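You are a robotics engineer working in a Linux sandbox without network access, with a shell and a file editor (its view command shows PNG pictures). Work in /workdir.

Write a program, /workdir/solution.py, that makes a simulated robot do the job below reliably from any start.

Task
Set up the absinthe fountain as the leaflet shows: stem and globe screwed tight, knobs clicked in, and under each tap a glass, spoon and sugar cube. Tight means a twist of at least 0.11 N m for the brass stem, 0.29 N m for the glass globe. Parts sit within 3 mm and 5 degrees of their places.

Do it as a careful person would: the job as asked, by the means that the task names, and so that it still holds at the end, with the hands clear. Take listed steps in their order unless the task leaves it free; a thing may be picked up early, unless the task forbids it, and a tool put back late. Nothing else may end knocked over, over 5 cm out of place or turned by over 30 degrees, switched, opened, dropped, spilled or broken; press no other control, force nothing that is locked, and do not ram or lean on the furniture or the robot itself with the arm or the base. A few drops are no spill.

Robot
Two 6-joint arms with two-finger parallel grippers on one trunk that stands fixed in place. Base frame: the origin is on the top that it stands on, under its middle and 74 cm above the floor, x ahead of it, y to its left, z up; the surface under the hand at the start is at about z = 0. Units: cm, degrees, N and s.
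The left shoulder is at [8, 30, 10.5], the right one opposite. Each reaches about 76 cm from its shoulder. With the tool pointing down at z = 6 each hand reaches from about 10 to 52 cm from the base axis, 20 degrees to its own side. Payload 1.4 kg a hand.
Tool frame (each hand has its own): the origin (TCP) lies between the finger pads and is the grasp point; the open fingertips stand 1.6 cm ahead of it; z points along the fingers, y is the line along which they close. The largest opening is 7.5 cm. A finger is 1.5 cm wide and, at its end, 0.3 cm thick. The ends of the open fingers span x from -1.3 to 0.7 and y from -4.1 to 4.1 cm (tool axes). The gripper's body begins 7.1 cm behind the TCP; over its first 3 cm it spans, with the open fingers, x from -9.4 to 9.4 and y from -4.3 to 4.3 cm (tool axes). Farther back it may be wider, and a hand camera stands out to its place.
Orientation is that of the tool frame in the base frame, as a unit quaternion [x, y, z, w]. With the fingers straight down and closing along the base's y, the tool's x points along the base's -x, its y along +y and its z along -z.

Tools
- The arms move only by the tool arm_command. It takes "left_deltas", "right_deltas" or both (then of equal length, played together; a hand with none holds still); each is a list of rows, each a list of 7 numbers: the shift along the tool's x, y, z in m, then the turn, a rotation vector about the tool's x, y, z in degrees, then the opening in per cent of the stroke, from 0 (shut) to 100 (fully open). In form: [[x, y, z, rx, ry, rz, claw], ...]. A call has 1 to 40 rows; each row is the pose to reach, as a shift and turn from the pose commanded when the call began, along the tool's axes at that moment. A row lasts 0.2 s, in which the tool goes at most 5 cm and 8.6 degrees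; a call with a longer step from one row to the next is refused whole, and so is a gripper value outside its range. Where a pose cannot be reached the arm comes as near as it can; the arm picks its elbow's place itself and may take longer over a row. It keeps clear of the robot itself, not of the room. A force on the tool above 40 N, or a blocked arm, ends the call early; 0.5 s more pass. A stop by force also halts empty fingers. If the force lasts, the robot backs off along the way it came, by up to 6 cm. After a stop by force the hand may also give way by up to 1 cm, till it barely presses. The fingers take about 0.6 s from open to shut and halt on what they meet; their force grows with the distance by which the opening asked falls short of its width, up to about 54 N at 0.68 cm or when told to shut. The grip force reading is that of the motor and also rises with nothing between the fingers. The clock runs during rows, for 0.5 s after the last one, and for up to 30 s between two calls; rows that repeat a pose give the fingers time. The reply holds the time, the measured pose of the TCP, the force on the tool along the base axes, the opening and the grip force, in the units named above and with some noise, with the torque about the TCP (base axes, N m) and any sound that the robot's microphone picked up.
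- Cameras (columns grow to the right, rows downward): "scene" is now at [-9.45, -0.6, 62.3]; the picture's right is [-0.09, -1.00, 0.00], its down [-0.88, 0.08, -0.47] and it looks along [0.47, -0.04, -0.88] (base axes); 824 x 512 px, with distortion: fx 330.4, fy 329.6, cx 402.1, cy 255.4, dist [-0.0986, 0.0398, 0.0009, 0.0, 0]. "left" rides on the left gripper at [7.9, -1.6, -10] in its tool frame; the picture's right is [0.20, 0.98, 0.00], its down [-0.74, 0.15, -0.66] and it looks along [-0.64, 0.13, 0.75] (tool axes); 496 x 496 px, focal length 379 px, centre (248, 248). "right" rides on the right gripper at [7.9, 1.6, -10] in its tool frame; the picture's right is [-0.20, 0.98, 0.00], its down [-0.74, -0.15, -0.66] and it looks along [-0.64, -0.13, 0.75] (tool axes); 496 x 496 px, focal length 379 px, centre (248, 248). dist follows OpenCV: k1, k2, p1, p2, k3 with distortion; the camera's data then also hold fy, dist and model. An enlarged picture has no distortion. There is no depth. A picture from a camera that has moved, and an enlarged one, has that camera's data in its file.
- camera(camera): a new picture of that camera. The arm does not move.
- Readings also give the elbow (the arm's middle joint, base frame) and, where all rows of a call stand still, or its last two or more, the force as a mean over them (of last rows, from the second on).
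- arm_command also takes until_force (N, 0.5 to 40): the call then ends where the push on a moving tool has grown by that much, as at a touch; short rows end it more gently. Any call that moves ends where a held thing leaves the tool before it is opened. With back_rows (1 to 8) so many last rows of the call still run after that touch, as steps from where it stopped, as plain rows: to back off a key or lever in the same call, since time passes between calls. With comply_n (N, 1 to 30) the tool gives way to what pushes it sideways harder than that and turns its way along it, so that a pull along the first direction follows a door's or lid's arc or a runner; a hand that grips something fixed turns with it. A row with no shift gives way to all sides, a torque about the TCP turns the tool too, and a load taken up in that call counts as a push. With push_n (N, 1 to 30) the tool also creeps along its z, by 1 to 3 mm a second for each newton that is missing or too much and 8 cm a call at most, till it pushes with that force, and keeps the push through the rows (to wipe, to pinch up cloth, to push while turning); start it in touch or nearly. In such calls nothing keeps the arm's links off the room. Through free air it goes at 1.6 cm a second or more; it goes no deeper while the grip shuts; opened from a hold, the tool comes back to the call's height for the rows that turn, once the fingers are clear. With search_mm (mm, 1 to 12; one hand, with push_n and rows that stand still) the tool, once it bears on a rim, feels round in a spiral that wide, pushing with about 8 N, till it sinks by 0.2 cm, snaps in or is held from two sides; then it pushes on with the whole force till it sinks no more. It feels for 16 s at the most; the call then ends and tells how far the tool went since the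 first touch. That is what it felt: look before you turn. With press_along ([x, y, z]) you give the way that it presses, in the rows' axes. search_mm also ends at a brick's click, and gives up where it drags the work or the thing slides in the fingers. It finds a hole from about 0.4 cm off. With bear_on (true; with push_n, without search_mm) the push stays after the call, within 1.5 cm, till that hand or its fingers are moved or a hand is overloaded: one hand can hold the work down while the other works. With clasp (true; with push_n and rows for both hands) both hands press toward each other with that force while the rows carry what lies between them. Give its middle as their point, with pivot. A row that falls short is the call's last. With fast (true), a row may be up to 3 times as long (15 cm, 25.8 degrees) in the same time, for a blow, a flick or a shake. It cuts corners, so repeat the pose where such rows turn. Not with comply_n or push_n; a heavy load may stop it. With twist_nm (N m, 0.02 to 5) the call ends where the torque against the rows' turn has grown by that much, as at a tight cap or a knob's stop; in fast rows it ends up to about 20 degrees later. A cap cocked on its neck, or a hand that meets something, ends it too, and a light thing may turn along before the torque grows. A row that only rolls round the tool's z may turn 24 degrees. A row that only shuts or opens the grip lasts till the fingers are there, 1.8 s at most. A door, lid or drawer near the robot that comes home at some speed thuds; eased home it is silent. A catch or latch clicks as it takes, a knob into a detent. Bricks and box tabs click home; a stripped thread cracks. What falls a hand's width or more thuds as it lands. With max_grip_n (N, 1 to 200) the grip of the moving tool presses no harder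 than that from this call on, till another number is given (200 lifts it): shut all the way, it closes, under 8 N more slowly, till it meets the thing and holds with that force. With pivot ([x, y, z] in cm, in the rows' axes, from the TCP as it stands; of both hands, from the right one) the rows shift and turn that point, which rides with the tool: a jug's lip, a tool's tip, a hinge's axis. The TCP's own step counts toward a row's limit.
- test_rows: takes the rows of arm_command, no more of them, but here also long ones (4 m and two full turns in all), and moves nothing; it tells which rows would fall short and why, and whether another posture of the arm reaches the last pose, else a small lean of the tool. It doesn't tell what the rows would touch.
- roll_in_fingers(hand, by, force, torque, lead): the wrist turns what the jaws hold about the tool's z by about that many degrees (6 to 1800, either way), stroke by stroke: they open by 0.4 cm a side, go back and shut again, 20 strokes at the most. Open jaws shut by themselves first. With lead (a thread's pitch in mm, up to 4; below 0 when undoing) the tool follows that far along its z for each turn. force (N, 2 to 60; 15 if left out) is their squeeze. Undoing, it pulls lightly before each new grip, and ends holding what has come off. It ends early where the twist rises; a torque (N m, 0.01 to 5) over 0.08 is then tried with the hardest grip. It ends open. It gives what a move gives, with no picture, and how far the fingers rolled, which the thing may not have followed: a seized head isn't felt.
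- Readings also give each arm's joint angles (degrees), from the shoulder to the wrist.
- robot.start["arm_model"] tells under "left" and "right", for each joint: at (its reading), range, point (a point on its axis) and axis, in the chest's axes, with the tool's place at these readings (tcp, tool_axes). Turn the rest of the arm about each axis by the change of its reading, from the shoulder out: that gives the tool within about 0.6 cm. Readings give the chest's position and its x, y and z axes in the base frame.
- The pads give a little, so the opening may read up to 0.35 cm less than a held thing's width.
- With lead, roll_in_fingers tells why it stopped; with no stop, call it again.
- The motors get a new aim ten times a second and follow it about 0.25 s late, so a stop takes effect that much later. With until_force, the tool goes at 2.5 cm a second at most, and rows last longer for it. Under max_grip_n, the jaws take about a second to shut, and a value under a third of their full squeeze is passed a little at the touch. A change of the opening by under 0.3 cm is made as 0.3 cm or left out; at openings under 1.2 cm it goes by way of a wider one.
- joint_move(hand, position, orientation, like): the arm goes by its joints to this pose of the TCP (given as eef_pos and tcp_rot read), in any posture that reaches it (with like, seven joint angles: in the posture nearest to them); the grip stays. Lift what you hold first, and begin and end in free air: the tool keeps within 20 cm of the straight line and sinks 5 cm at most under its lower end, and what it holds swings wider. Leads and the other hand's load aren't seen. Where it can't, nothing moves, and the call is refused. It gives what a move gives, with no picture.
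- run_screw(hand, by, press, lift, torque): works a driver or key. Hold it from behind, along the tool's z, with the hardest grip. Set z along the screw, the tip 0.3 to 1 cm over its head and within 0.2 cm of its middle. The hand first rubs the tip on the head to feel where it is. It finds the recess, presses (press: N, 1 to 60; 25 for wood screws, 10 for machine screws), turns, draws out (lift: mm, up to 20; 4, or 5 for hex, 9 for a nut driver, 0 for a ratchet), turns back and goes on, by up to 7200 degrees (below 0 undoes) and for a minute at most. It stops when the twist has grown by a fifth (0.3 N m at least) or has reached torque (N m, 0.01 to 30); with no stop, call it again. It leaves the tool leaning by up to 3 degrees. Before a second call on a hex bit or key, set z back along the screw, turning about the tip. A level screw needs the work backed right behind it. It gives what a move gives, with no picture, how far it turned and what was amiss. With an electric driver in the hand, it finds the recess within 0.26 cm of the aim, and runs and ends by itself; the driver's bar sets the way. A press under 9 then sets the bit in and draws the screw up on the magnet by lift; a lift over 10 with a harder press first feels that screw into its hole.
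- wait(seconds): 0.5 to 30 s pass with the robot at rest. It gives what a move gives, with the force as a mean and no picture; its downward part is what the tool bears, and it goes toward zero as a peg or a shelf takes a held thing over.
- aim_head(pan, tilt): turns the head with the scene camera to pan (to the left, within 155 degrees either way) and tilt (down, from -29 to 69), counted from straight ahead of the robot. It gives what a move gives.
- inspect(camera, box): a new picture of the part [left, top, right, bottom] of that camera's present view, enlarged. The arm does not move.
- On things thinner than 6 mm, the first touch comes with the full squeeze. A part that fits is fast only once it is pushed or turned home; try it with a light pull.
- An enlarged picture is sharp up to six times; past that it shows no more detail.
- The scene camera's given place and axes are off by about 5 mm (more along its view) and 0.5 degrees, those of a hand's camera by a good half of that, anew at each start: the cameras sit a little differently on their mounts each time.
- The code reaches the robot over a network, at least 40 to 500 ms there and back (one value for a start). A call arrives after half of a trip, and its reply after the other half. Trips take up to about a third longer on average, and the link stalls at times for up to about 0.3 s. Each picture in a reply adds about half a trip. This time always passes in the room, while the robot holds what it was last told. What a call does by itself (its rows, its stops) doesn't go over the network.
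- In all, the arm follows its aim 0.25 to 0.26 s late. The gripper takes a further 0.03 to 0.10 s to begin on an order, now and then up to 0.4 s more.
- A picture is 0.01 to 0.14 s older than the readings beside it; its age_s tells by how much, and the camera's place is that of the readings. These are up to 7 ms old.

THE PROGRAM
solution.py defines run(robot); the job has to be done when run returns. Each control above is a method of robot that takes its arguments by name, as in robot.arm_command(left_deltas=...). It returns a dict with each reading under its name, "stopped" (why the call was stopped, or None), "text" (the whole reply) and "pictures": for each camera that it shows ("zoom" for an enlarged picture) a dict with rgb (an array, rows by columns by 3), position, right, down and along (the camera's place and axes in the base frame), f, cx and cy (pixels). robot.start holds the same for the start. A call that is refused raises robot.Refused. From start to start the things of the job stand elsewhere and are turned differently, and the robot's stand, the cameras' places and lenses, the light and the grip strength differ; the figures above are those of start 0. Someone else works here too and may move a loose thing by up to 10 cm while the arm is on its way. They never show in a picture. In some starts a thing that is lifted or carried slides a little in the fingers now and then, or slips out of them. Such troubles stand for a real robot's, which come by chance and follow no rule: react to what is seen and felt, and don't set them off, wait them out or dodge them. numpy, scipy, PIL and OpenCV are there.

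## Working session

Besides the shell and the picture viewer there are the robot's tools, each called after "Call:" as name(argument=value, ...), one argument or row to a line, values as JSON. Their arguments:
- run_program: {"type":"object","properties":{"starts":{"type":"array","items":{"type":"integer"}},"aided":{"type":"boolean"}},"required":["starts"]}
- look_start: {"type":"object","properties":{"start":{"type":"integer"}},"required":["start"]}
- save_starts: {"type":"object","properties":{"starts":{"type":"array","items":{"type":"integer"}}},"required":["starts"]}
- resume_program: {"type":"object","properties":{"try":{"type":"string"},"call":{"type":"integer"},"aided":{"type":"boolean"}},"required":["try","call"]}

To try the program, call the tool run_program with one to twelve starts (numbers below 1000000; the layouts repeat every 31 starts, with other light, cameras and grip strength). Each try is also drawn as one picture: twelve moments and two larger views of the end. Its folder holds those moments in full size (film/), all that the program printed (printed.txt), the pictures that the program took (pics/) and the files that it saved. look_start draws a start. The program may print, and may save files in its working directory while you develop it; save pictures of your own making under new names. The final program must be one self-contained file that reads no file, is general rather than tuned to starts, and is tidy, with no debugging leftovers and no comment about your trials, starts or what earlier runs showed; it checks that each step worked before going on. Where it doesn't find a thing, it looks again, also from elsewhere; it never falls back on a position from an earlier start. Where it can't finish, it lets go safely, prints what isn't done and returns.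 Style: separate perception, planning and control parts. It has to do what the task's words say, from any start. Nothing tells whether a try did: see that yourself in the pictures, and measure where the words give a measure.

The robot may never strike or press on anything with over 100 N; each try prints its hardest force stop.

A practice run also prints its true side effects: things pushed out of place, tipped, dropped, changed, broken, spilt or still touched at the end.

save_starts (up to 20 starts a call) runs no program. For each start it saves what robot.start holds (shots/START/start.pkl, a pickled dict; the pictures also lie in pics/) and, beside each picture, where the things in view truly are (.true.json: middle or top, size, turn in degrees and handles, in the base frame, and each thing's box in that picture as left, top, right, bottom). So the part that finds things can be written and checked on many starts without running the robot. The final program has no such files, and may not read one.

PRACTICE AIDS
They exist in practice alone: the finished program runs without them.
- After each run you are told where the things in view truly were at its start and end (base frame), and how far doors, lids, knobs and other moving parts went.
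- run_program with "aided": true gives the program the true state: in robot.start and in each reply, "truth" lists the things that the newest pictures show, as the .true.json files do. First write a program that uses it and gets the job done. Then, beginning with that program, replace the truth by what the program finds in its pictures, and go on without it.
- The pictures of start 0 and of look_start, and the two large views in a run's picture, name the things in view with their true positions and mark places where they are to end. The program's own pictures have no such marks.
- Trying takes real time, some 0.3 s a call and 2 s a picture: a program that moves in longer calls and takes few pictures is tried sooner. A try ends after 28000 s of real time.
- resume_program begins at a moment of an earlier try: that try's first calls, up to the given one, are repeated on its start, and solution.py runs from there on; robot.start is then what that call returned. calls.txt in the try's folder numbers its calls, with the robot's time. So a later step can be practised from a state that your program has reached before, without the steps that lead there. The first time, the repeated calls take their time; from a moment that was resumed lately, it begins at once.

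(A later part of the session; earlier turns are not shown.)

```bash
cd /workdir; cat src/40_arm.py src/45_room.py src/47_grasps.py
```

```text
# ------------------------------------------------------------------------------------------------
# Planning: the arms
# ------------------------------------------------------------------------------------------------

LOWER = np.array([-140, -88, 22, -88, -88, -118.0])
UPPER = np.array([140, 118, 175, 88, 88, 118.0])
RAISED = np.array([0, -10, 80, 40, 0, 0.0])
PARKED = np.array([0, -24, 76, -14, 0, 0.0])
UPPER_ARM, FOREARM, WRIST = np.array([0, 0, 26.4]), np.array([-6, 0, 24.5]), np.array([0, 0, 7.4])
TOOL = np.array([4.4, 0, 16.63])

# How far an arm may be off its readings: its foot's place and lean, then its six joints.
ARM_SPREAD = np.array([0.8, 0.6, 0.4, 0.5, 0.7, 0.3, 0.6, 0.6, 0.8, 2.2, 1.5, 2.0])
STIFFNESS = np.array([80, 80, 80, 10, 10, 10.0])   # of the joints, in N m a radian
ARM_PLAY = np.diag(np.square([0.08] * 3 + [math.radians(0.25)] * 3))


def link_frames(foot, q):
    """The frames of the six links and of the tool, for any number of postures."""
    q = np.moveaxis(np.asarray(q, float), -1, 0)
    joints = [rot_z(q[0]), shift(2, 0, 0) @ rot_y(q[1]), shift(*UPPER_ARM) @ rot_y(q[2]),
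              shift(*FOREARM) @ rot_y(q[3]), shift(*WRIST) @ rot_x(q[4]), rot_z(q[5]), shift(*TOOL)]
    return list(itertools.accumulate(joints, np.matmul, initial=foot))[1:]


def joint_angles(T):
    """The postures that put the tool at poses given from the arm's foot; NaN where there is none."""
    wrist = T[..., :3, 3] - T[..., :3, :3] @ TOOL
    swing = np.degrees(np.arctan2(wrist[..., 1], wrist[..., 0]))
    M = rot_z(-swing) @ T
    pitch = (np.arctan2(M[..., 0, 2], M[..., 2, 2]) + 1) % (2 * np.pi) - 1
    out = norm(wrist[..., :2])
    ahead, high = out - 2 - WRIST[2] * np.sin(pitch), wrist[..., 2] - WRIST[2] * np.cos(pitch)
    a, b = norm(UPPER_ARM), norm(FOREARM)
    cosine = (ahead ** 2 + high ** 2 - a * a - b * b) / (2 * a * b)
    bend = np.arccos(np.where((np.abs(cosine) < 1) & (out > 8), cosine, np.nan))
    shoulder = np.arctan2(ahead, high) - np.arctan2(b * np.sin(bend), a + b * np.cos(bend))
    elbow = bend + math.atan2(-FOREARM[0], FOREARM[2])
    rest = [shoulder, elbow, pitch - shoulder - elbow, -np.arcsin(np.clip(M[..., 1, 2], -1, 1)),
            np.arctan2(M[..., 1, 0], M[..., 1, 1])]
    return np.stack([swing] + [np.degrees(angle) for angle in rest], -1)


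def joint_room(q):
    """Degrees left to a joint's limit, or till the wrist is over the arm's foot; below zero past that."""
    pitches = np.radians(np.cumsum(q[..., 1:4], -1))
    links = np.array([UPPER_ARM, FOREARM, WRIST])
    out = 2 + np.sin(pitches) @ links[:, 2] + np.cos(pitches) @ links[:, 0]
    return np.nan_to_num(np.minimum(np.minimum(q - LOWER, UPPER - q).min(-1), 2 * (out - 8.5)), nan=-99)


class Arm:
    """One arm: its readings, and what the cameras have shown about where it truly is."""

    def __init__(self, name, side):
        self.name, self.side = name, side
        self.foot = shift(6, 30 * side, 10.5)
        self.error, self.doubt = np.zeros(len(ARM_SPREAD)), np.diag(ARM_SPREAD ** 2)
        self.slack = np.eye(4)
        self.frame = Frame()
        self.lens = Frame(parent=self.frame)
        self.q = self.reading = self.width = self.held = self.grip = self.aim = None
        self.opening = OPENING
        self.palm = Thing("palm", self.frame, PALM)
        self.pedestal = Thing("pedestal", Frame(self.foot), PEDESTAL)
        self.lens_mount = Thing("lens mount", self.frame, lens_mount_shape(side))
        self.link_shapes = [Shape().solid(rod(a - 0.7 * r * unit(np.subtract(b, a)),
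                                              b + 0.7 * r * unit(np.subtract(b, a)), r))
                            for _, a, b, r in LINKS]

    def read(self, reply):
        j, sign = reply[self.name + "_joint angles"], -self.side
        self.q = np.array([sign * j[0], j[1], j[3], j[4], sign * (j[5] - 90), sign * j[6]])
        self.reading = pose_of(Rotation.from_quat(reply[self.name + "_tcp_rot"]).as_matrix(),
                               reply[self.name + "_eef_pos"])
        self.width = reply[self.name + "_width"]
        self.frame.reset(self.present())

    def true_foot(self, error):
        return self.foot @ from_twist(np.concatenate([error[:3], np.radians(error[3:6])]))

    def links(self, q):
        frames = link_frames(self.true_foot(self.error), q + self.error[6:])
        return frames[:-1] + [frames[-1] @ self.slack]

    def tool(self, q):
        """Where the tool truly is when the joints read q."""
        return self.links(q)[-1]

    def as_read(self, q):
        return link_frames(self.foot, q)[-1]

    def present(self):
        """The tool's true pose now. Its reading is finer than those of the joints."""
        return self.tool(self.q) @ inverse(self.as_read(self.q)) @ self.reading

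    def solve(self, T):
        return joint_angles(inverse(self.true_foot(self.error)) @ T @ inverse(self.slack)) - self.error[6:]

    def posture(self):
        q = self.solve(self.present())
        return q if np.isfinite(q).all() else self.q

    def _screws(self, q, point):
        """How each joint (rows) shifts a point of the tool, in m, and turns the tool."""
        frames = self.links(q)
        axes = np.stack([frame[..., :3, k] for frame, k in zip(frames, (2, 1, 1, 1, 0, 2))], -2)
        levers = point - np.stack([frame[..., :3, 3] for frame in frames[:6]], -2)
        return np.concatenate([np.cross(axes, levers / 100), axes], -1)

    def pressing(self, q, point, down, twist=0):
        """What to command so that the soft joints, held at q, press down on a point and twist clockwise."""
        return q - np.degrees(self._screws(q, point) @ [0, 0, down, 0, 0, twist] / STIFFNESS)

    def _sensitivity(self):
        back = inverse(self.tool(self.q))
        nudged = [self.error + 0.01 * way for way in np.eye(len(self.error))]
        return np.column_stack([to_twist(back @ link_frames(self.true_foot(e), self.q + e[6:])[-1]) / 0.01
                                for e in nudged])

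    def loosen(self):
        """Frees the tool's frame for a fit, as far as it is in doubt."""
        self.slack = np.eye(4)
        J = self._sensitivity()
        self.frame.reset(self.present(), J @ self.doubt @ J.T + ARM_PLAY)

    def learn(self):
        """Takes what a fit made of the tool's frame into the arm's model."""
        frame = self.frame
        gain = self.doubt @ self._sensitivity().T @ np.linalg.inv(frame.covariance)
        self.error = self.error + gain @ to_twist(inverse(frame.expected) @ frame.pose)
        self.doubt = self.doubt - gain @ (frame.covariance - frame.posterior) @ gain.T
        self.doubt = self.doubt + np.diag((0.02 * ARM_SPREAD) ** 2)
        self.slack = inverse(self.present()) @ frame.pose
        frame.reset()

    def fingers(self):
        return Thing("fingers", self.frame, fingers_shape(round(self.width, 1)))

    def _body(self, q, frame):
        frames = self.links(q)
        links = [Thing("link", Frame(frames[link[0]]), shape) for link, shape in zip(LINKS, self.link_shapes)]
        hand = [Thing(part.kind, frame, part.shape) for part in (self.palm, self.lens_mount, self.fingers())]
        return hand + links + [self.pedestal]

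    def body(self):
        """The arm as it stands now, as things."""
        return self._body(self.q, self.frame)

    def parked_body(self):
        return self._body(PARKED, Frame(self.tool(PARKED)))


# ------------------------------------------------------------------------------------------------
# Planning: clearance and paths
# ------------------------------------------------------------------------------------------------

TRAVEL_GAP = 1.5     # kept from everything on the way
FAR = 4.0            # clearances are not told apart beyond this
EFFORT = np.array([0.5, 0.5, 0.4, 0.25, 0.2, 0.12])   # cm that a degree of each joint may move the hand
POLE = Thing("pole", Frame(), Shape().solid(rod((0, 0, 0), (0, 0, 3), 6))
             .solid(np.vstack([rod((0, 0, 0), (0, 0, 30), 3.5), rod((-9, 0, 55), (-9, 0, 70), 9)])))


def link_balls():
    rows = []
    for link, a, b, radius in LINKS:
        count = int(norm(np.subtract(b, a)) / radius) + 2
        rows.append((link, np.linspace(a, b, count), np.full(count, radius)))
    return rows


LINK_BALLS = link_balls()


def distances(things, points, radii, floor=0):
    """The least distance from each row of balls to the things and the table."""
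    least = np.minimum((points[..., 2] - radii).min(-1) - floor, FAR)
    low, high = (points - radii[:, None]).min(1) - FAR, (points + radii[:, None]).max(1) + FAR
    for thing in things:
        corners = thing.corners()
        rows = np.flatnonzero(((low < corners.max(0)) & (high > corners.min(0))).all(1))
        if len(rows):
            local = apply(inverse(thing.pose), points[rows])
            outside = np.maximum(np.maximum(thing.shape.bounds[0] - local, local - thing.shape.bounds[1]), 0)
            boxed = norm(outside) - radii
            row, ball = np.nonzero(boxed < least[rows, None].clip(0.01))
            found = thing.shape.distance(local[row, ball]) - radii[ball]
            np.minimum.at(least, rows[row], np.where(outside[row, ball].any(1),
                                                     np.maximum(found, boxed[row, ball]), found))
    return least


class Space:
    """The free space of one arm among things that stand still."""

    def __init__(self, arm, things):
        self.arm, self.things = arm, list(things) + [POLE]

    def clearance(self, q, width, load=None):
        """For each posture, the least distance of the arm, and of a load's points, from anything."""
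        q = np.atleast_2d(q)
        result = np.full(len(q), -9.0)
        good = joint_room(q) > 1.5
        if not good.any():
            return result
        frames = self.arm.links(q[good])
        balls = [finger_balls(round(width, 1)), hand_balls(self.arm.side)]
        balls = np.vstack(balls + ([] if load is None else [np.column_stack([load, np.zeros(len(load))])]))
        hand, radii = apply(frames[-1], balls[:, :3]), balls[:, 3]
        links = [apply(frames[link], centres) for link, centres, _ in LINK_BALLS]
        limbs = np.concatenate([links[0][:, 2:]] + links[1:], 1)
        limb_radii = np.concatenate([r for _, _, r in LINK_BALLS])[2:]
        from_shoulder = apply(inverse(frames[1]), hand)
        from_shoulder[..., 2] -= from_shoulder[..., 2].clip(0, UPPER_ARM[2])
        result[good] = np.min([distances(self.things + [self.arm.pedestal], hand, radii),
                               distances(self.things, limbs, limb_radii) - 0.5,
                               (norm(from_shoulder) - radii).min(1) - LINKS[0][3]], 0)
        return result

    def shades(self, q, point, eye):
        """In which postures the arm hides a point from an eye."""
        frames, hand = self.arm.links(q), hand_balls(self.arm.side)
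        centres = [apply(frames[-1], hand[:, :3])] + [apply(frames[link], c) for link, c, _ in LINK_BALLS]
        radii = np.concatenate([hand[:, 3]] + [r for _, _, r in LINK_BALLS])
        return (norm(np.cross(np.concatenate(centres, 1) - point, unit(eye - point))) < radii + 0.5).any(1)

    def levelled(self, q, upright):
        """Postures near q in which a way given in the tool frame points straight up."""
        if upright is None:
            return q
        T = self.arm.tool(q)
        way = T[:, :3, :3] @ upright
        turn = unit(np.cross(way, UP)) * np.arccos(way[:, 2:].clip(-1, 1))
        T[:, :3, :3] = Rotation.from_rotvec(turn).as_matrix() @ T[:, :3, :3]
        return self.arm.solve(T)

    def leg(self, a, b, upright):
        """Postures from a to b, close enough together for a check."""
        share = np.linspace(0, 1, int(np.abs(b - a) @ EFFORT) + 3)[:, None]
        q = a + share * (b - a)
        level = self.levelled(q, upright)
        return level + (1 - share) * (a - level[0]) + share * (b - level[-1])

    def path(self, start, goal, width, load=None, upright=None):
        """Legs of postures that lead from start to goal, or None. Two trees grow till they meet."""
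        random, ends = np.random.default_rng(0), np.array([start, goal])
        end_gaps, end_points = self.clearance(ends, width, load), self.arm.tool(ends)[:, :3, 3]

        def stretch(a, b):
            """The free beginning of the leg from a to b, and whether that is all of it."""
            q = self.leg(a, b, upright)
            away = norm(self.arm.tool(q)[:, None, :3, 3] - end_points)
            needed = np.minimum((end_gaps - 0.15 + 0.25 * away).min(1), TRAVEL_GAP)
            free = (self.clearance(q[1:], width, load) >= needed[1:]) & (np.abs(np.diff(q, axis=0)).max(1) < 20)
            return (q, True) if free.all() else (q[:free.argmin() + 1], False)

        def nearest(tree, q):
            return tree[norm((np.array([branch[-1] for branch in tree]) - q) * EFFORT).argmin()]

        if stretch(start, goal)[1]:
            return [self.leg(start, goal, upright)]
        trees, routes = ([[start]], [[goal]]), []
        for turn in range(900):
            if len(routes) >= (4 if turn < 150 else 1):
                break
            tree, other = trees[turn % 2], trees[1 - turn % 2]
            targets = start + (random.random((12, 1)) * 1.6 - 0.3).clip(0, 1) * (goal - start)
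            targets += random.normal(size=(12, 6)) * random.random((12, 1)) * [35, 25, 25, 35, 30, 30]
            targets[:, 1] -= 25 * random.random(12)
            targets = self.levelled(targets.clip(LOWER + 4, UPPER - 4), upright)
            target = targets[(self.clearance(targets, width, load) > TRAVEL_GAP + 1).argmax()]
            if not np.isfinite(target).all():
                continue
            branch = nearest(tree, target)
            q, whole = stretch(branch[-1], target)
            if not whole and (len(q) < 5 or not stretch(branch[-1], target := q[len(q) * 2 // 3])[1]):
                continue
            tree.append(branch + [target])
            for facing in (other[0], nearest(other, target)):
                if stretch(target, facing[-1])[1]:
                    routes.append((tree[-1] + facing[::-1])[::-1 if turn % 2 else 1])
                    break
        for route in routes:
            for i in range(len(route)):
                j = next((j for j in range(len(route) - 1, i + 1, -1) if stretch(route[i], route[j])[1]), i + 1)
                del route[i + 1:j]
        best = min(routes, key=lambda r: (norm(np.diff(r, axis=0) * EFFORT) + 6).sum(), default=None)
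        return best and [self.leg(a, b, upright) for a, b in zip(best, best[1:])]


# ------------------------------------------------------------------------------------------------
# Planning: grasps and stops
# ------------------------------------------------------------------------------------------------

LENS = (7.9, 0, -10)   # about where a hand's camera is, in the tool frame
LIFT = 2.0   # a thing is lifted and lowered by this much straight up

# The turns about its axis that leave each part looking the same.
TURNS = {kind: rot_z(np.arange(0, 360, step)) for kind, step in {
    "stem": 10, "glass": 10, "spoon": 360, "cube": 90, "crossarm": 180, "knob": 10, "globe": 10, "lid": 10}.items()}


class Grip:
    """A family of grasps on one kind of thing: tool poses in the thing's frame.

    A spot is a point of the thing and how far ahead of the grasp point it lies. Tilts count from
    fingers that point down the thing's axis. Each row of `poses` is one grasp, repeated for all the
    thing's like turns. The open hand comes and goes by `back`. A grip that is not `firm` only
    serves to move a thing about on the table.
    """

    def __init__(self, kind, width, force, spots, tilts, best_tilt, ways=(np.eye(4),), spare=0.9, back=3.5,
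                 firm=True):
        self.width, self.force, self.opening = width, force, min(OPENING, width + 2 * spare)
        self.back, self.firm = back, firm
        shut, opened = finger_balls(width), np.vstack([finger_balls(self.opening), hand_balls(1)])
        poses, costs = [], []
        for (rank, (spot, depth)), tilt, way in itertools.product(enumerate(spots), tilts, ways):
            pose = shift(*spot) @ way @ rot_y(180 - tilt) @ shift(0, 0, -depth)
            gaps = [(SHAPES[kind].distance(apply(pose, b[:, :3])) - b[:, 3]).min() for b in (shut, opened)]
            if (gaps[0] > -0.1 or not firm) and gaps[1] > 0.2:
                hidden = hidden_by([Thing("fingers", Frame(pose), fingers_shape(width))], SHAPES[kind].skin,
                                   apply(pose, LENS)).mean()
                poses.append(TURNS[kind] @ pose)
                costs.append(min(abs(tilt - best_tilt) / 30, 1.5) + 0.5 * rank + 3 * hidden + 4 * (not firm))
        self.poses, self.costs = np.array(poses), np.array(costs)


def on_axis(*spots):
    return [((0, 0, height), depth) for height, depth in spots]


SIDEWAYS = (54, 62, 70, 78, 86, 98, 112, 126, -72, -84, -96, -110, -124)
GRIPS = {
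    "stem": [Grip("stem", 2.44, 50, on_axis((6.8, 0.55), (8.8, 0.55)), SIDEWAYS, 64, back=4.5)],
    "glass": [Grip("glass", 5.8, 18, on_axis((9.0, 0)), (-15, 0, 12, 24, 36, 48, 60, 74, 88, -88), 20, back=4.5)],
    "spoon": [Grip("spoon", 1.0, 25, [((0, -6.9, 0.1), 0.8)], (-36, -24, -12, 0, 12, 24, 33, 42), 10,
                   rot_z([90, 270]), 0.8, 2.5)],
    "cube": [Grip("cube", 1.6, 10, on_axis((0.9, 1.0), (1.0, 1.2)), (-15, 0, 12, 24, 34, 44), 5, spare=0.55,
                  back=2.5)],
    "crossarm": [Grip("crossarm", 3.3, 40, on_axis((1.9, 0.3), (2.5, 1.1)), (10, 24, 34, 43, 50), 35,
                      rot_z(range(0, 180, 15)))],
    "knob": [Grip("knob", 1.76, 50, on_axis((2.7, 1.05), (2.7, 1.28)), SIDEWAYS, 62, spare=0.7, back=3),
             Grip("knob", 1.9, 20, on_axis((2.7, 1.28)), (75, 100, 128), 90, rot_x([-30, 30, 150, 210]), 1.0, 3, False),
             Grip("knob", 3.6, 20, on_axis((1.8, 1.28)), (75, 100, 128), 90, rot_x([-90, 90]), 0.7, 3, False)],
    "globe": [Grip("globe", 5.4, 40, on_axis((10.5, 0.5)), (15, 40, 50, 60, 70, 80, 90, -90), 62, back=4.5)],
    "lid": [Grip("lid", 1.56, 35, on_axis((3.15, 0.95), (3.3, 1.2)), (0, 20, 40, 48, 52, 56), 50, back=2.5)],
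}
TWISTS = {
    "stem": Grip("stem", 2.44, 50, on_axis((6.8, 0.3), (8.8, 0.3)), (36, 44, 52, 60, 70, 80), 55, back=4),
    "globe": Grip("globe", 5.4, 40, on_axis((10.5, 0.3)), (40, 48, 56, 64, 72, 80), 60, back=4),
}
HOVER = 0.5
PUSH = Grip("knob", 0, 30, on_axis((KNOB_HEIGHT + HOVER, 1.6)), range(-28, 44, 4), 0, spare=0, back=2.5)


def pose_costs(space, grip, tools, lift):
    """What it costs to take or leave a thing with the tool at these poses; infinite where it can't."""
    shape, tools = tools.shape[:-2], tools.reshape(-1, 4, 4)
    stages = [(0, 0, grip.opening, 0.08), (0, lift, grip.width, 0.5), (grip.back, 0, grip.opening, 0.5),
              (grip.back / 2, 0, grip.opening, 0.2), (0, lift / 2, grip.width, 0.2)]
    balls = np.vstack([finger_balls(grip.opening)[:8], hand_balls(space.arm.side)[[0, 3, -1]]])
    alive = np.flatnonzero((tools[:, 2, :3] @ balls[:, :3].T + tools[:, 2, 3:] > balls[:, 3]).all(1))
    costs = np.zeros(len(tools))
    for check in (False, True):
        for back, up, width, needed in stages if check else stages[:3]:
            q = space.arm.solve(shift(0, 0, up) @ tools[alive] @ shift(0, 0, -back))
            room = np.minimum(joint_room(q), 81 - np.nan_to_num(np.abs(q[:, 4])))
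            alive, q, room = alive[room > 2.5], q[room > 2.5], room[room > 2.5]
            if check and len(alive):
                gaps = space.clearance(q, width)
                costs[alive] += 1.5 / room + (q[:, 4] / 170) ** 2 + 0.3 * np.maximum(2 - gaps, 0)
                alive = alive[gaps > needed]
    result = np.full(len(tools), np.inf)
    result[alive] = costs[alive]
    return result.reshape(shape)


class Goal:
    """Where a thing is to go: equally good poses, on the base if one is given, each with a cost.

    The thing comes straight down from `lift` above.
    """

    def __init__(self, poses, base=None, lift=LIFT, costs=0):
        self.local, self.base, self.lift = np.reshape(poses, (-1, 4, 4)), base, lift
        self.costs = np.broadcast_to(costs, len(self.local))

    @property
    def poses(self):
        return self.local if self.base is None else self.base.pose @ self.local

    @property
    def pose(self):
        return self.poses[0]

    def only(self, index):
        return Goal(self.local[index], self.base, self.lift)


Hold = collections.namedtuple("Hold", "arm grip grasp")
Route = collections.namedtuple("Route", "cost hold first_stop")


def cheapest_chain(first, last, holding, links, detour):
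    """The cheapest run of holds that changes at up to three stops: its cost, first hold and stops."""
    reached, trail, best = first, [], (np.inf, None, [])
    for _ in range(3):
        arrivals = reached + links
        departures = (arrivals.min(1) + detour)[:, None] + links + holding
        trail.append((arrivals.argmin(1), departures.argmin(0)))
        reached = departures.min(0)
        if (reached + last).min() < best[0]:
            hold, halts = (reached + last).argmin(), []
            for came_with, halted_at in reversed(trail):
                halts.insert(0, halted_at[hold])
                hold = came_with[halts[0]]
            best = (reached + last).min(), hold, halts
    return best


class Planner:
    """Finds how a thing gets to its goal: with which arm and grasp, and by which stops on the table."""

    def __init__(self, arms, things, table, eye):
        self.arms, self.things, self.table, self.eye = arms, things, table, eye

    def space(self, arm, without=None):
        """The arm's free space while the other arm is parked."""
        other = self.arms[arm is self.arms[0]]
        return Space(arm, [thing for thing in self.things if thing is not without] + other.parked_body())

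    def goal_costs(self, space, grip, goal, grasps):
        """The cost of each grasp (rows) at each of a goal's poses (columns)."""
        tools = goal.poses @ grasps[:, None]
        costs = pose_costs(space, grip, tools, goal.lift) + goal.costs
        good = np.isfinite(costs)
        if good.any() and goal.base:
            costs[good] += 1.5 * space.shades(space.arm.solve(tools[good]), goal.pose[:3, 3], self.eye)
        return costs if grip.firm or not goal.base else costs + np.inf

    def stops(self, thing, goal):
        """Poses in which a thing could be set down on the way, the handiest first, and their costs."""
        others = [other for other in self.things if other is not thing]
        if thing.kind == "spoon":
            poses = [glass.pose @ rot_z(yaw) @ shift(0, 0, GLASS_HEIGHT) for glass in others
                     if glass.kind == "glass" and lean(glass.pose) < 5 for yaw in range(0, 360, 20)]
            others, margin = [other for other in others if other.kind != "glass"], 0.8
        else:
            attitudes = RESTS[thing.kind][:1]
            attitudes += [rest for rest in RESTS[thing.kind][1:] if abs(lean(rest) - lean(thing.pose)) < 20]
            turned = [rot_z(yaw) @ attitude for attitude in attitudes
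                      for yaw in range(0, 360 // len(TURNS[thing.kind]) if lean(attitude) < 1 else 360, 30)]
            poses = shift(*self.table.T, 0)[:, None] @ np.array(turned)
            others, margin = others + [POLE] + [arm.pedestal for arm in self.arms], 2.5
        poses = np.reshape(poses, (-1, 4, 4))
        outline = thing.shape.skin[::len(thing.shape.skin) // 30 + 1]
        poses = poses[distances(others, apply(poses, outline), np.zeros(len(outline)), -FAR) > margin]
        costs = 5 + 0.02 * (norm(poses[:, :3, 3] - thing.position) + norm(poses[:, :3, 3] - goal.pose[:3, 3]))
        order = np.argsort(costs + np.random.default_rng(0).exponential(1.5, len(costs)))
        return poses[order], costs[order]

    def route(self, thing, goal, by_stops=True, held=None):
        """The best way to the goal, or None. With a hold given, the thing is in the hand already."""
        spaces = {arm: self.space(arm, thing) for arm in self.arms}
        families = [(arm, grip, grip.poses[:, 0]) for arm in self.arms for grip in GRIPS[thing.kind]]
        holding = np.concatenate([grip.costs for _, grip, _ in families])
        holds, first = [], []
        for arm, grip, _ in families:
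            costs = pose_costs(spaces[arm], grip, thing.pose @ grip.poses, LIFT) + (np.inf if held else 0)
            holds += [Hold(arm, grip, row[turn]) for row, turn in zip(grip.poses, costs.argmin(1))]
            first += list(costs.min(1) + grip.costs)
        if held:
            families.append((held.arm, held.grip, held.grasp[None]))
            holds, first, holding = holds + [held], first + [0], np.append(holding, np.inf)

        def leaving(where):
            return np.concatenate([self.goal_costs(spaces[arm], grip, where, grasps)
                                   for arm, grip, grasps in families])

        first, last = np.array(first), leaving(goal).min(1)
        if np.isfinite(first + last).any():
            return Route((first + last).min(), holds[(first + last).argmin()], goal)
        if not by_stops or np.isinf(first).all() or np.isinf(last).all():
            return None
        (stops, detours), turns = self.stops(thing, goal), TURNS[thing.kind]
        links, cost = np.zeros((0, len(holds))), np.inf
        while len(links) < min(len(stops), 600):
            costs = leaving(Goal(stops[len(links):len(links) + 40, None] @ turns))
            links = np.vstack([links, costs.reshape(len(holds), -1, len(turns)).min(2).T])
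            cost, hold, halts = cheapest_chain(first, last, holding, links, detours[:len(links)])
            if np.isfinite(cost) and len(links) >= 120 * len(halts) - 40:
                break
        return Route(cost, holds[hold], Goal(stops[halts[0]] @ turns)) if np.isfinite(cost) else None

    def stroke(self, thing):
        """The best hold to turn an upright part clockwise, and by how many degrees at a time, or None."""
        grip, best = TWISTS[thing.kind], (np.inf, None, 0)
        for arm in self.arms:
            costs = pose_costs(self.space(arm, thing), grip, thing.pose @ grip.poses, 0.4)
            worst = np.maximum.accumulate([np.roll(costs, steps, 1) for steps in range(11)])[3:]
            total = worst + grip.costs[:, None] + 30 / np.arange(3, 11)[:, None, None]
            steps, row, turn = np.unravel_index(total.argmin(), total.shape)
            if total.min() < best[0]:
                best = total.min(), Hold(arm, grip, grip.poses[row, turn]), 10 * (steps + 3)
        return best[1:] if best[1] else None

    def push(self, knob):
        """The hold, with shut fingers over a knob, in which a push strains the wrist least, or None."""
        best = np.inf, None
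        for arm in self.arms:
            grasps = PUSH.poses.reshape(-1, 4, 4)
            costs = pose_costs(self.space(arm), PUSH, knob.pose @ grasps, 0.5)
            q = arm.solve(knob.pose @ grasps)
            costs += np.nan_to_num(np.abs(arm.pressing(q, knob.position, 10) - q).max(1))
            if costs.min() < best[0]:
                best = costs.min(), Hold(arm, PUSH, grasps[costs.argmin()])
        return best[1]
```

```bash
cd /workdir; cat src/50_rig.py src/55_hands.py
```

```text
# ------------------------------------------------------------------------------------------------
# Control: moves and pictures
# ------------------------------------------------------------------------------------------------

class Setback(Exception):
    """A move or a look did not go as planned."""


class Rig:
    """The robot's controls, with the arms' models and the head camera's calibration."""

    def __init__(self, robot):
        self.robot = robot
        self.arms = [Arm("left", 1), Arm("right", -1)]
        self.head_error, self.home_pan = np.eye(4), None
        self._note(robot.start)
        self.head_picture = robot.start["pictures"]["scene"]
        self.head_pose = camera_pose(self.head_picture)
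        for arm in self.arms:
            arm.picture = robot.start["pictures"][arm.name]
            arm.mount = inverse(arm.reading) @ camera_pose(arm.picture)
            arm.lens.reset(arm.mount, (0.3, 0.25))

    def _note(self, reply):
        self.pan, self.tilt = reply["head pan, tilt"]
        for arm in self.arms:
            arm.read(reply)

    def call(self, control, **arguments):
        try:
            reply = getattr(self.robot, control)(**arguments)
        except self.robot.Refused as refusal:
            raise Setback(f"{control} was refused: {refusal}") from None
        if "left_eef_pos" in reply:
            self._note(reply)
        return reply

    def other(self, arm):
        return self.arms[arm is self.arms[0]]

    # Moves

    def rows(self, arm, postures, openings=None, touching=False, **options):
        """Plays postures as rows; openings are in cm.

        In free air they count from where the arm stands, which makes up for its sag. After a call
        in touch with something they count from the last aim, which lies beyond what is touched.
        """
        if not np.isfinite(postures).all():
            raise Setback("a pose is out of reach")
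        openings = np.broadcast_to(arm.opening if openings is None else openings, len(postures))
        back = inverse(arm.as_read(self.aim(arm)))
        rows = []
        for T, opening in zip(back @ arm.as_read(np.array(postures)), openings):
            twist = to_twist(T)
            rows.append([*(twist[:3] / 100), *np.degrees(twist[3:]), min(100, 100 * opening / OPENING)])
        reply = self.call("arm_command", **{arm.name + "_deltas": np.array(rows).tolist()}, **options)
        arm.opening = float(openings[-1])
        arm.aim = postures[-1] if touching and not reply["stopped"] else None
        if reply["stopped"] and not ("twist_nm" in options and "torque" in reply["stopped"]):
            raise Setback(f"the {arm.name} arm was stopped: {reply['stopped']}")
        return reply

    def aim(self, arm):
        return arm.posture() if arm.aim is None else arm.aim

    def ease(self, arm, posture, step=1.5, **options):
        """Brings the aim to a posture in small steps, in touch with something."""
        start = self.aim(arm)
        count = min(int(np.abs(posture - start).max() / step) + 1, 38)
        return self.rows(arm, list(np.linspace(start, posture, count + 1)[1:]) + [posture], touching=True, **options)

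    def relax(self, arm):
        """Takes the aim back to where the arm stands, so that it no longer presses."""
        if arm.aim is not None:
            self.ease(arm, arm.posture())
            arm.aim = None

    def follow(self, arm, legs, pace=1.0, rest=1, opening=None):
        """Moves along legs of postures, easing in and out of each."""
        self.relax(arm)
        timed = []
        for leg in legs:
            T = arm.as_read(leg)
            turns = Rotation.from_matrix(np.swapaxes(T[:-1, :3, :3], 1, 2) @ T[1:, :3, :3]).magnitude()
            efforts = np.maximum(norm(np.diff(T[:, :3, 3], axis=0)) / 3.6, np.degrees(turns) / 7) / pace
            effort = np.concatenate([[0], np.cumsum(efforts + 1e-6)])
            pieces = math.ceil(effort[-1] / 32)
            count = math.ceil(effort[-1] / pieces) + 2
            speeds = np.minimum(np.minimum(np.arange(1, count + 1), np.arange(count, 0, -1)), 3)
            for piece in range(pieces):
                marks = (piece + np.cumsum(speeds) / speeds.sum()) * effort[-1] / pieces
                timed.append(list(np.column_stack([np.interp(marks, effort, joint) for joint in leg.T])))
        timed[-1] += timed[-1][-1:] * rest
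        while timed:
            postures = timed.pop(0)
            while timed and len(postures) + len(timed[0]) <= 40:
                postures += timed.pop(0)
            self.rows(arm, postures, opening)

    def line(self, arm, target, step=0.5, turn=2.0):
        """Postures along the straight way from the tool's present pose to a target."""
        start = arm.present()
        postures = arm.solve(np.array([start] + straight(start, target, step, turn)))
        if joint_room(postures).min() < -1:
            raise Setback("a straight move is out of reach")
        return postures

    def glide(self, arm, target, pace=0.35, within=None):
        """Moves the tool straight to a pose and, if asked, trims it to within so many cm."""
        self.follow(arm, [self.line(arm, target)], pace)
        for _ in range(4) if within else ():
            distance, angle = gap(arm.present(), target)
            if distance < within and angle < 6 * within:
                break
            self.rows(arm, [arm.solve(target)] * 2)

    def grip(self, arm, opening, force=None):
        """Opens or shuts the fingers where the hand stands."""
        limit = {} if force is None else {"max_grip_n": force}
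        return self.rows(arm, [self.aim(arm)] * 2, opening, arm.aim is not None, **limit)

    # Pictures

    def aim_head(self, pan, tilt):
        if abs(pan - self.pan) + abs(tilt - self.tilt) > 1:
            self.call("aim_head", pan=float(pan), tilt=float(tilt))
            self.head_picture = self.call("camera", camera="scene")["pictures"]["scene"]
            self.head_pose = camera_pose(self.head_picture)

    def head_frame(self):
        """The head camera's pose. Its calibration holds best at the pan where it was made."""
        if self.home_pan is None:
            return Frame(self.head_pose @ self.head_error, (0.5, 0.5, 1.0, 0.5, 0.5, 0.5))
        return Frame(self.head_pose @ self.head_error, [0.03 + 0.007 * abs(self.pan - self.home_pan)] * 2)

    def _enlarged(self, camera, picture, pose, points, margin):
        """A picture of the part of a camera's view that holds the points, or None if they are outside."""
        size = np.array(picture["rgb"].shape[1::-1])
        low, high = 0 * size, size
        if points is not None:
            local = apply(inverse(pose), points)
            flat = local[:, :2] / np.maximum(local[:, 2:], 1)
            k1, k2 = picture.get("dist", (0, 0))[:2]
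            square = (flat * flat).sum(1, keepdims=True).clip(0, 2.5)
            pixels = flat * (1 + k1 * square + k2 * square ** 2) * picture["f"] + [picture["cx"], picture["cy"]]
            pad = margin * picture["f"] / max(norm(local).mean(), 1)
            low, high = np.maximum(pixels.min(0) - pad, 0), np.minimum(pixels.max(0) + pad, size)
            if (high - low).min() < 4:
                return None
            half = max(((high - low) / size).max(), 1 / 6) * size / 2
            centre = np.clip((low + high) / 2, half, size - half)
            low, high = centre - half, centre + half
        return self.call("inspect", camera=camera, box=[int(round(v)) for v in (*low, *high)])["pictures"]["zoom"]

    def head_view(self, frame, points=None, margin=1.5):
        """A view from the head, enlarged round the points, or None."""
        picture = self._enlarged("scene", self.head_picture, frame.world, points, margin)
        if picture is None:
            return None
        blockers = [thing for arm in self.arms for thing in arm.body()]
        return View(picture, Frame(inverse(self.head_pose) @ camera_pose(picture), None, frame), blockers)

    def hand_view(self, arm, points=None, margin=1.5):
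        """A view from a hand, enlarged round the points if there are any, or None."""
        if points is None:
            picture = self.call("camera", camera=arm.name)["pictures"][arm.name]
        else:
            picture = self._enlarged(arm.name, arm.picture, arm.lens.world, points, margin)
        if picture is None:
            return None
        frame = Frame(inverse(arm.reading @ arm.mount) @ camera_pose(picture), None, arm.lens)
        return View(picture, frame, [arm.palm, arm.fingers()] + self.other(arm).body())

    def park_both(self):
        """Folds both arms back from the start, out of the head camera's way."""
        for posture in (RAISED, PARKED):
            for arm in self.arms:
                self.follow(arm, [np.linspace(arm.q, posture, 20)])


# ------------------------------------------------------------------------------------------------
# Control: looking, taking, carrying and letting go
# ------------------------------------------------------------------------------------------------

def slip(pose, slide, turn):
    """Covariance of a pose in the tool frame for a thing that may have slid and turned between the pads."""
    return scatter((slide, slide / 3, slide, turn / 3, turn, turn / 3), inverse(pose))


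class Hands:
    """Moves things about, steered by the cameras."""

    def __init__(self, rig, planner):
        self.rig, self.planner, self.things = rig, planner, planner.things
        self.base = next(thing for thing in self.things if thing.kind == "base")
        self.calibrated = set()

    # Looking

    def views(self, arm, points=None, close=None):
        """New views: the head's, enlarged round `points`, the hand's, and that enlarged round `close`."""
        views = [] if points is None else [self.rig.head_view(self.rig.head_frame(), points)]
        views.append(self.rig.hand_view(arm))
        if close is not None:
            views.append(self.rig.hand_view(arm, close))
        return [view for view in views if view]

    def look(self, arm, wanted, views):
        """Fits the wanted things, and with them the hand's true pose, to the views."""
        arm.loosen()
        arm.lens.reset(spread=(0.02, 0.05))
        fit = Fit([(view, thing) for view in views for thing in wanted], self.things)
        arm.learn()
        arm.lens.reset(arm.lens.expected)
        for thing in wanted:
            if thing.frame.covariance is not None:
                thing.frame.reset(spread=thing.frame.posterior + 0.002 * thing.frame.covariance)
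        return fit

    def calibrate(self, arm):
        """Finds the hand camera's place from the fingers, and the arm's errors from views of the base."""
        random = np.random.default_rng(0)
        count, centre = 4000, self.base.middle
        tools = (rot_z(random.uniform(-180, 180, count)) @ rot_y(random.uniform(115, 185, count))
                 @ rot_z(random.normal(0, 12, count)))
        sight = tools[:, :3, :3] @ arm.mount[:3, :3] @ unit([0, -0.33, 1])
        reach = random.uniform(24, 60, count)
        tools[:, :3, 3] = centre - reach[:, None] * sight - tools[:, :3, :3] @ arm.mount[:3, 3]
        q = arm.solve(tools)
        good = (self.planner.space(arm).clearance(q, OPENING) > 3.4) & (joint_room(q) > 6) & (sight[:, 2] < -0.3)
        q = q[good][np.argsort(reach[good])[:60]]
        visited, fingers = [], []
        for _ in range(5) if len(q) else ():
            apart = [norm(q - v) for v in visited] or [-norm(q - q.mean(0))]
            visited.append(q[np.min(apart, 0).argmax()])
            self.travel(arm, visited[-1], opening=OPENING)
            arm.lens.reset(arm.lens.pose, (0.3, 0.25))
            view = self.rig.hand_view(arm)
            view.blockers = [arm.palm]
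            if Fit([(view, arm.fingers())]).traces:
                fingers.append(to_twist(inverse(arm.mount) @ arm.lens.pose))
            arm.lens.reset(arm.mount @ from_twist(np.median(fingers or [np.zeros(6)], 0)))
            self.look(arm, [self.base], self.views(arm))
        self.calibrated.add(arm)

    def look_in_hand(self, arm, guides=(), points=None, close=None):
        """Finds how the held thing sits in the fingers, among the things that guide it."""
        thing, frame = arm.held, arm.held.frame
        if arm.width < arm.grip.width / 2:
            raise Setback(f"the {thing.kind} has left the hand")
        views = self.views(arm, thing.corners() if points is None else points, close)
        frame.reset(spread=frame.covariance + slip(frame.pose, 0.03, 0.4))
        self.look(arm, [*guides, thing], views)
        best = agreement(views, thing, self.things)[0], frame.pose, frame.covariance
        for slide, turn in ((0.3, 5), (0.8, 15)):
            frame.reset(best[1], slip(best[1], slide, turn))
            Fit([(view, thing) for view in views], self.things)
            borne = agreement(views, thing, self.things)[0]
            if borne > best[0] + 0.07:
                best = borne, frame.pose, frame.posterior
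            if best[0] > 0.65:
                break
        frame.reset(*best[1:])
        if best[0] < 0.4:
            raise Setback(f"the {thing.kind} is not seen in the hand")

    # Moving

    def travel(self, arm, goal, level=False, opening=None, pace=1.0):
        """Goes to a posture by a clear way; `level` keeps the held thing upright where it can."""
        load = upright = None
        width = arm.width if arm.held else max(arm.width, opening or 0)
        if arm.held:
            load = apply(arm.held.frame.pose, arm.held.shape.skin)
            upright = arm.held.frame.pose[:3, 2] if level else None
        things = [thing for thing in self.things if thing is not arm.held] + self.rig.other(arm).body()
        search = functools.partial(Space(arm, things).path, arm.posture(), goal, width, load)
        legs = search(upright) or (search() if level else None)
        if legs is None:
            raise Setback(f"the {arm.name} arm has no clear way")
        self.rig.follow(arm, legs, pace, 3, opening)

    def park(self, arm):
        if norm(arm.q - PARKED) > 8:
            self.travel(arm, PARKED)

    def bring_out(self, arm):
        self.park(self.rig.other(arm))
        if arm not in self.calibrated:
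            self.calibrate(arm)

    def reach(self, thing, hold, guides=()):
        """Brings the open fingers round a thing."""
        arm, grip, grasp = hold
        self.travel(arm, arm.solve(thing.pose @ grasp @ shift(0, 0, -grip.back)), opening=grip.opening)
        if thing.frame.parent is None:
            stand(thing, thing.pose, 0.4, 5)
        if self.look(arm, [*guides, thing], self.views(arm, thing.corners())).support(thing) < 0.55:
            raise Setback(f"the {thing.kind} is not where it was")
        self.rig.glide(arm, thing.pose @ grasp @ shift(0, 0, -grip.back / 2))
        self.rig.glide(arm, thing.pose @ grasp, 0.25, 0.1)
        arm.grip = grip

    def shut_on(self, thing, hold):
        arm, grip, _ = hold
        self.rig.grip(arm, 0, grip.force)
        if abs(arm.width - grip.width + 0.15) > 0.45:
            raise Setback(f"the fingers did not close on the {thing.kind}")

    def take(self, thing, hold):
        """Takes a thing and lifts it."""
        arm = hold.arm
        self.reach(thing, hold)
        self.shut_on(thing, hold)
        arm.held = thing
        pose = inverse(arm.present()) @ thing.pose
        thing.frame.parent = arm.frame
        thing.frame.reset(pose, slip(pose, 0.15, 3))
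        self.rig.glide(arm, shift(0, 0, LIFT + 0.4) @ arm.present(), within=0.4)
        self.look_in_hand(arm)

    def carry(self, arm, goal):
        """Carries the held thing to above the handiest of a goal's poses, and returns that one."""
        thing = arm.held
        grasp = inverse(thing.frame.pose)
        costs = self.planner.goal_costs(self.planner.space(arm, thing), arm.grip, goal, grasp[None])[0]
        if np.isinf(costs).all():
            raise Setback(f"the {thing.kind} cannot be put in place as it is held")
        goal = goal.only(costs.argmin())
        level = thing.kind == "glass" and lean(thing.pose) < 20
        self.travel(arm, arm.solve(shift(0, 0, goal.lift) @ goal.pose @ grasp), level, pace=0.7)
        return goal

    def line_up(self, arm, goal, height, guides, within=0.08):
        """Brings the held thing to this height straight above its goal, as the cameras show it."""
        thing = arm.held
        for attempt in range(8):
            points = np.vstack([thing.corners(), apply(goal.pose, thing.shape.corners)])
            self.look_in_hand(arm, guides, points)
            aim = shift(0, 0, height) @ goal.pose
            miss = norm((thing.position - aim[:3, 3]) * [1, 1, 0.3])
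            if miss < within * (1 + attempt / 5) and gap(thing.pose, aim)[1] < 1.2:
                return
            self.rig.glide(arm, aim @ inverse(thing.frame.pose), 0.25, 0.06)
        raise Setback(f"the {thing.kind} could not be lined up")

    def lower(self, arm, goal, height):
        self.rig.glide(arm, shift(0, 0, height) @ goal.pose @ inverse(arm.held.frame.pose), 0.15, 0.08)

    def height_over(self, arm, goal):
        return arm.held.position[2] - goal.pose[2, 3]

    def feel_in(self, arm, goal, rim, enough):
        """Lowers the held thing into a close fit, circling under a light push wherever it catches."""
        seat = goal.pose @ inverse(arm.held.frame.pose)
        self.rig.glide(arm, shift(0, 0, rim - 0.15) @ seat, 0.15)
        angles, radius, lead = np.linspace(0, 4 * np.pi, 17)[1:], 0.1, 0
        while radius < 0.6:
            before = self.height_over(arm, goal)
            if before < enough:
                self.rig.relax(arm)
                return True
            radii = radius * np.minimum(np.minimum(angles, angles[-1] - angles) / 2, 1)
            heights = np.maximum(before - lead * angles / angles[-1], 0)
            postures = arm.solve(shift(radii * np.cos(angles), radii * np.sin(angles), heights) @ seat)
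            self.rig.rows(arm, arm.pressing(postures, arm.held.position, 2), touching=True)
            sunk = before - self.height_over(arm, goal)
            radius, lead = (0.06, min(2 * sunk, 0.6)) if sunk > 0.07 else (radius + 0.12, 0)
            if sunk > 0.07 and before - sunk < rim - 0.25:
                seat = shift(0, 0, sunk - before) @ arm.present()
        return False

    def let_go(self, arm, pose=None, parent=None):
        """Opens the fingers and draws the hand back. The thing is taken to rest at `pose`."""
        if arm.held:
            stand(arm.held, arm.held.pose if pose is None else pose, 0.25, 4, parent)
        self.rig.rows(arm, [self.rig.aim(arm)] * 3, np.linspace(arm.width, arm.grip.opening, 4)[1:])
        arm.held = None
        self.rig.glide(arm, arm.present() @ shift(0, 0, -arm.grip.back - 0.3), 0.3)

    def set_down(self, arm, goal, height=0.03):
        """Lowers the held thing onto its goal and lets go."""
        guides = [self.base] if goal.base else []
        self.line_up(arm, goal, 0.7, guides, 0.08 if goal.base else 0.4)
        self.lower(arm, goal, height)
        self.let_go(arm, goal.pose, goal.base and goal.base.frame)

    def bring(self, thing, goal):
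        """Carries a thing to above its goal, setting it down and taking it anew where that is needed."""
        for _ in range(8):
            route = self.planner.route(thing, goal)
            if route is None:
                break
            arm = route.hold.arm
            fresh = arm not in self.calibrated
            self.bring_out(arm)
            if fresh:
                continue
            self.take(thing, route.hold)
            route = self.planner.route(thing, goal, held=Hold(arm, arm.grip, inverse(thing.frame.pose)))
            if route is None:
                break
            where = self.carry(arm, route.first_stop)
            if route.first_stop is goal:
                return arm, where
            self.set_down(arm, where)
        raise Setback(f"no way was found to bring the {thing.kind} to its place")

    def click(self, knob, guides):
        """Pushes a knob home with the shut fingertips, harder and harder till it snaps."""
        hold = self.planner.push(knob)
        if hold is None:
            raise Setback("the knob cannot be pushed")
        arm = hold.arm
        self.bring_out(arm)
        self.reach(knob, hold, guides)
        touch = shift(0, 0, -HOVER) @ knob.pose @ hold.grasp
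        self.rig.glide(arm, touch, 0.15)
        q, snapped = arm.solve(touch), False
        for force in range(8, 37, 4):
            if snapped := "snap" in self.rig.ease(arm, arm.pressing(q, knob.position, force))["text"]:
                break
        self.rig.ease(arm, q)
        self.rig.glide(arm, shift(0, 0, 2 * HOVER) @ touch, 0.15)
        self.let_go(arm)
        return snapped

    def screw(self, thing, torque, guides):
        """Turns a part down its thread stroke by stroke, till it holds against this torque."""
        hold, span = self.planner.stroke(thing)
        if hold is None:
            raise Setback(f"the {thing.kind} cannot be turned")
        rig, arm = self.rig, hold.arm
        self.bring_out(arm)
        self.reach(thing, hold, guides)
        stroke = arm.solve(thing.pose @ rot_z(-np.linspace(0, span, span // 5 + 1)) @ hold.grasp)
        seated = False
        for _ in range(5 * 360 // span):
            self.shut_on(thing, hold)
            if not seated:
                seated = rig.rows(arm, list(stroke[1:]), touching=True, twist_nm=0.08)["stopped"]
            elif self.tighten(thing, hold, span, torque):
                return self.let_go(arm)
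            else:
                seated = False
            back = stroke[norm(stroke - arm.posture()).argmin()::-1]
            rig.grip(arm, hold.grip.opening)
            rig.rows(arm, [*back, back[-1], back[-1]], touching=True)
        raise Setback(f"the {thing.kind} did not come tight")

    def tighten(self, thing, hold, span, torque):
        """Twists a gripped part harder and harder, without pushing it aside, till the wrist reads this torque."""
        arm, _, grasp = hold
        axis, readings = apply(thing.pose, grasp[2, 3] * UP), [0]
        for twist in np.arange(0.3, 3.5, 0.1):
            angle = -heading((inverse(thing.pose) @ arm.present() @ inverse(grasp))[:3, 0])
            q = arm.solve(thing.pose @ rot_z(-angle) @ grasp)
            if angle > span or min(readings[-2:]) >= torque:
                break
            readings.append(self.rig.ease(arm, arm.pressing(q, axis, 5, twist))[arm.name + "_torque"][2])
        self.rig.ease(arm, arm.pressing(q, axis, 0, 0.2))
        return min(readings[-2:]) >= torque
```

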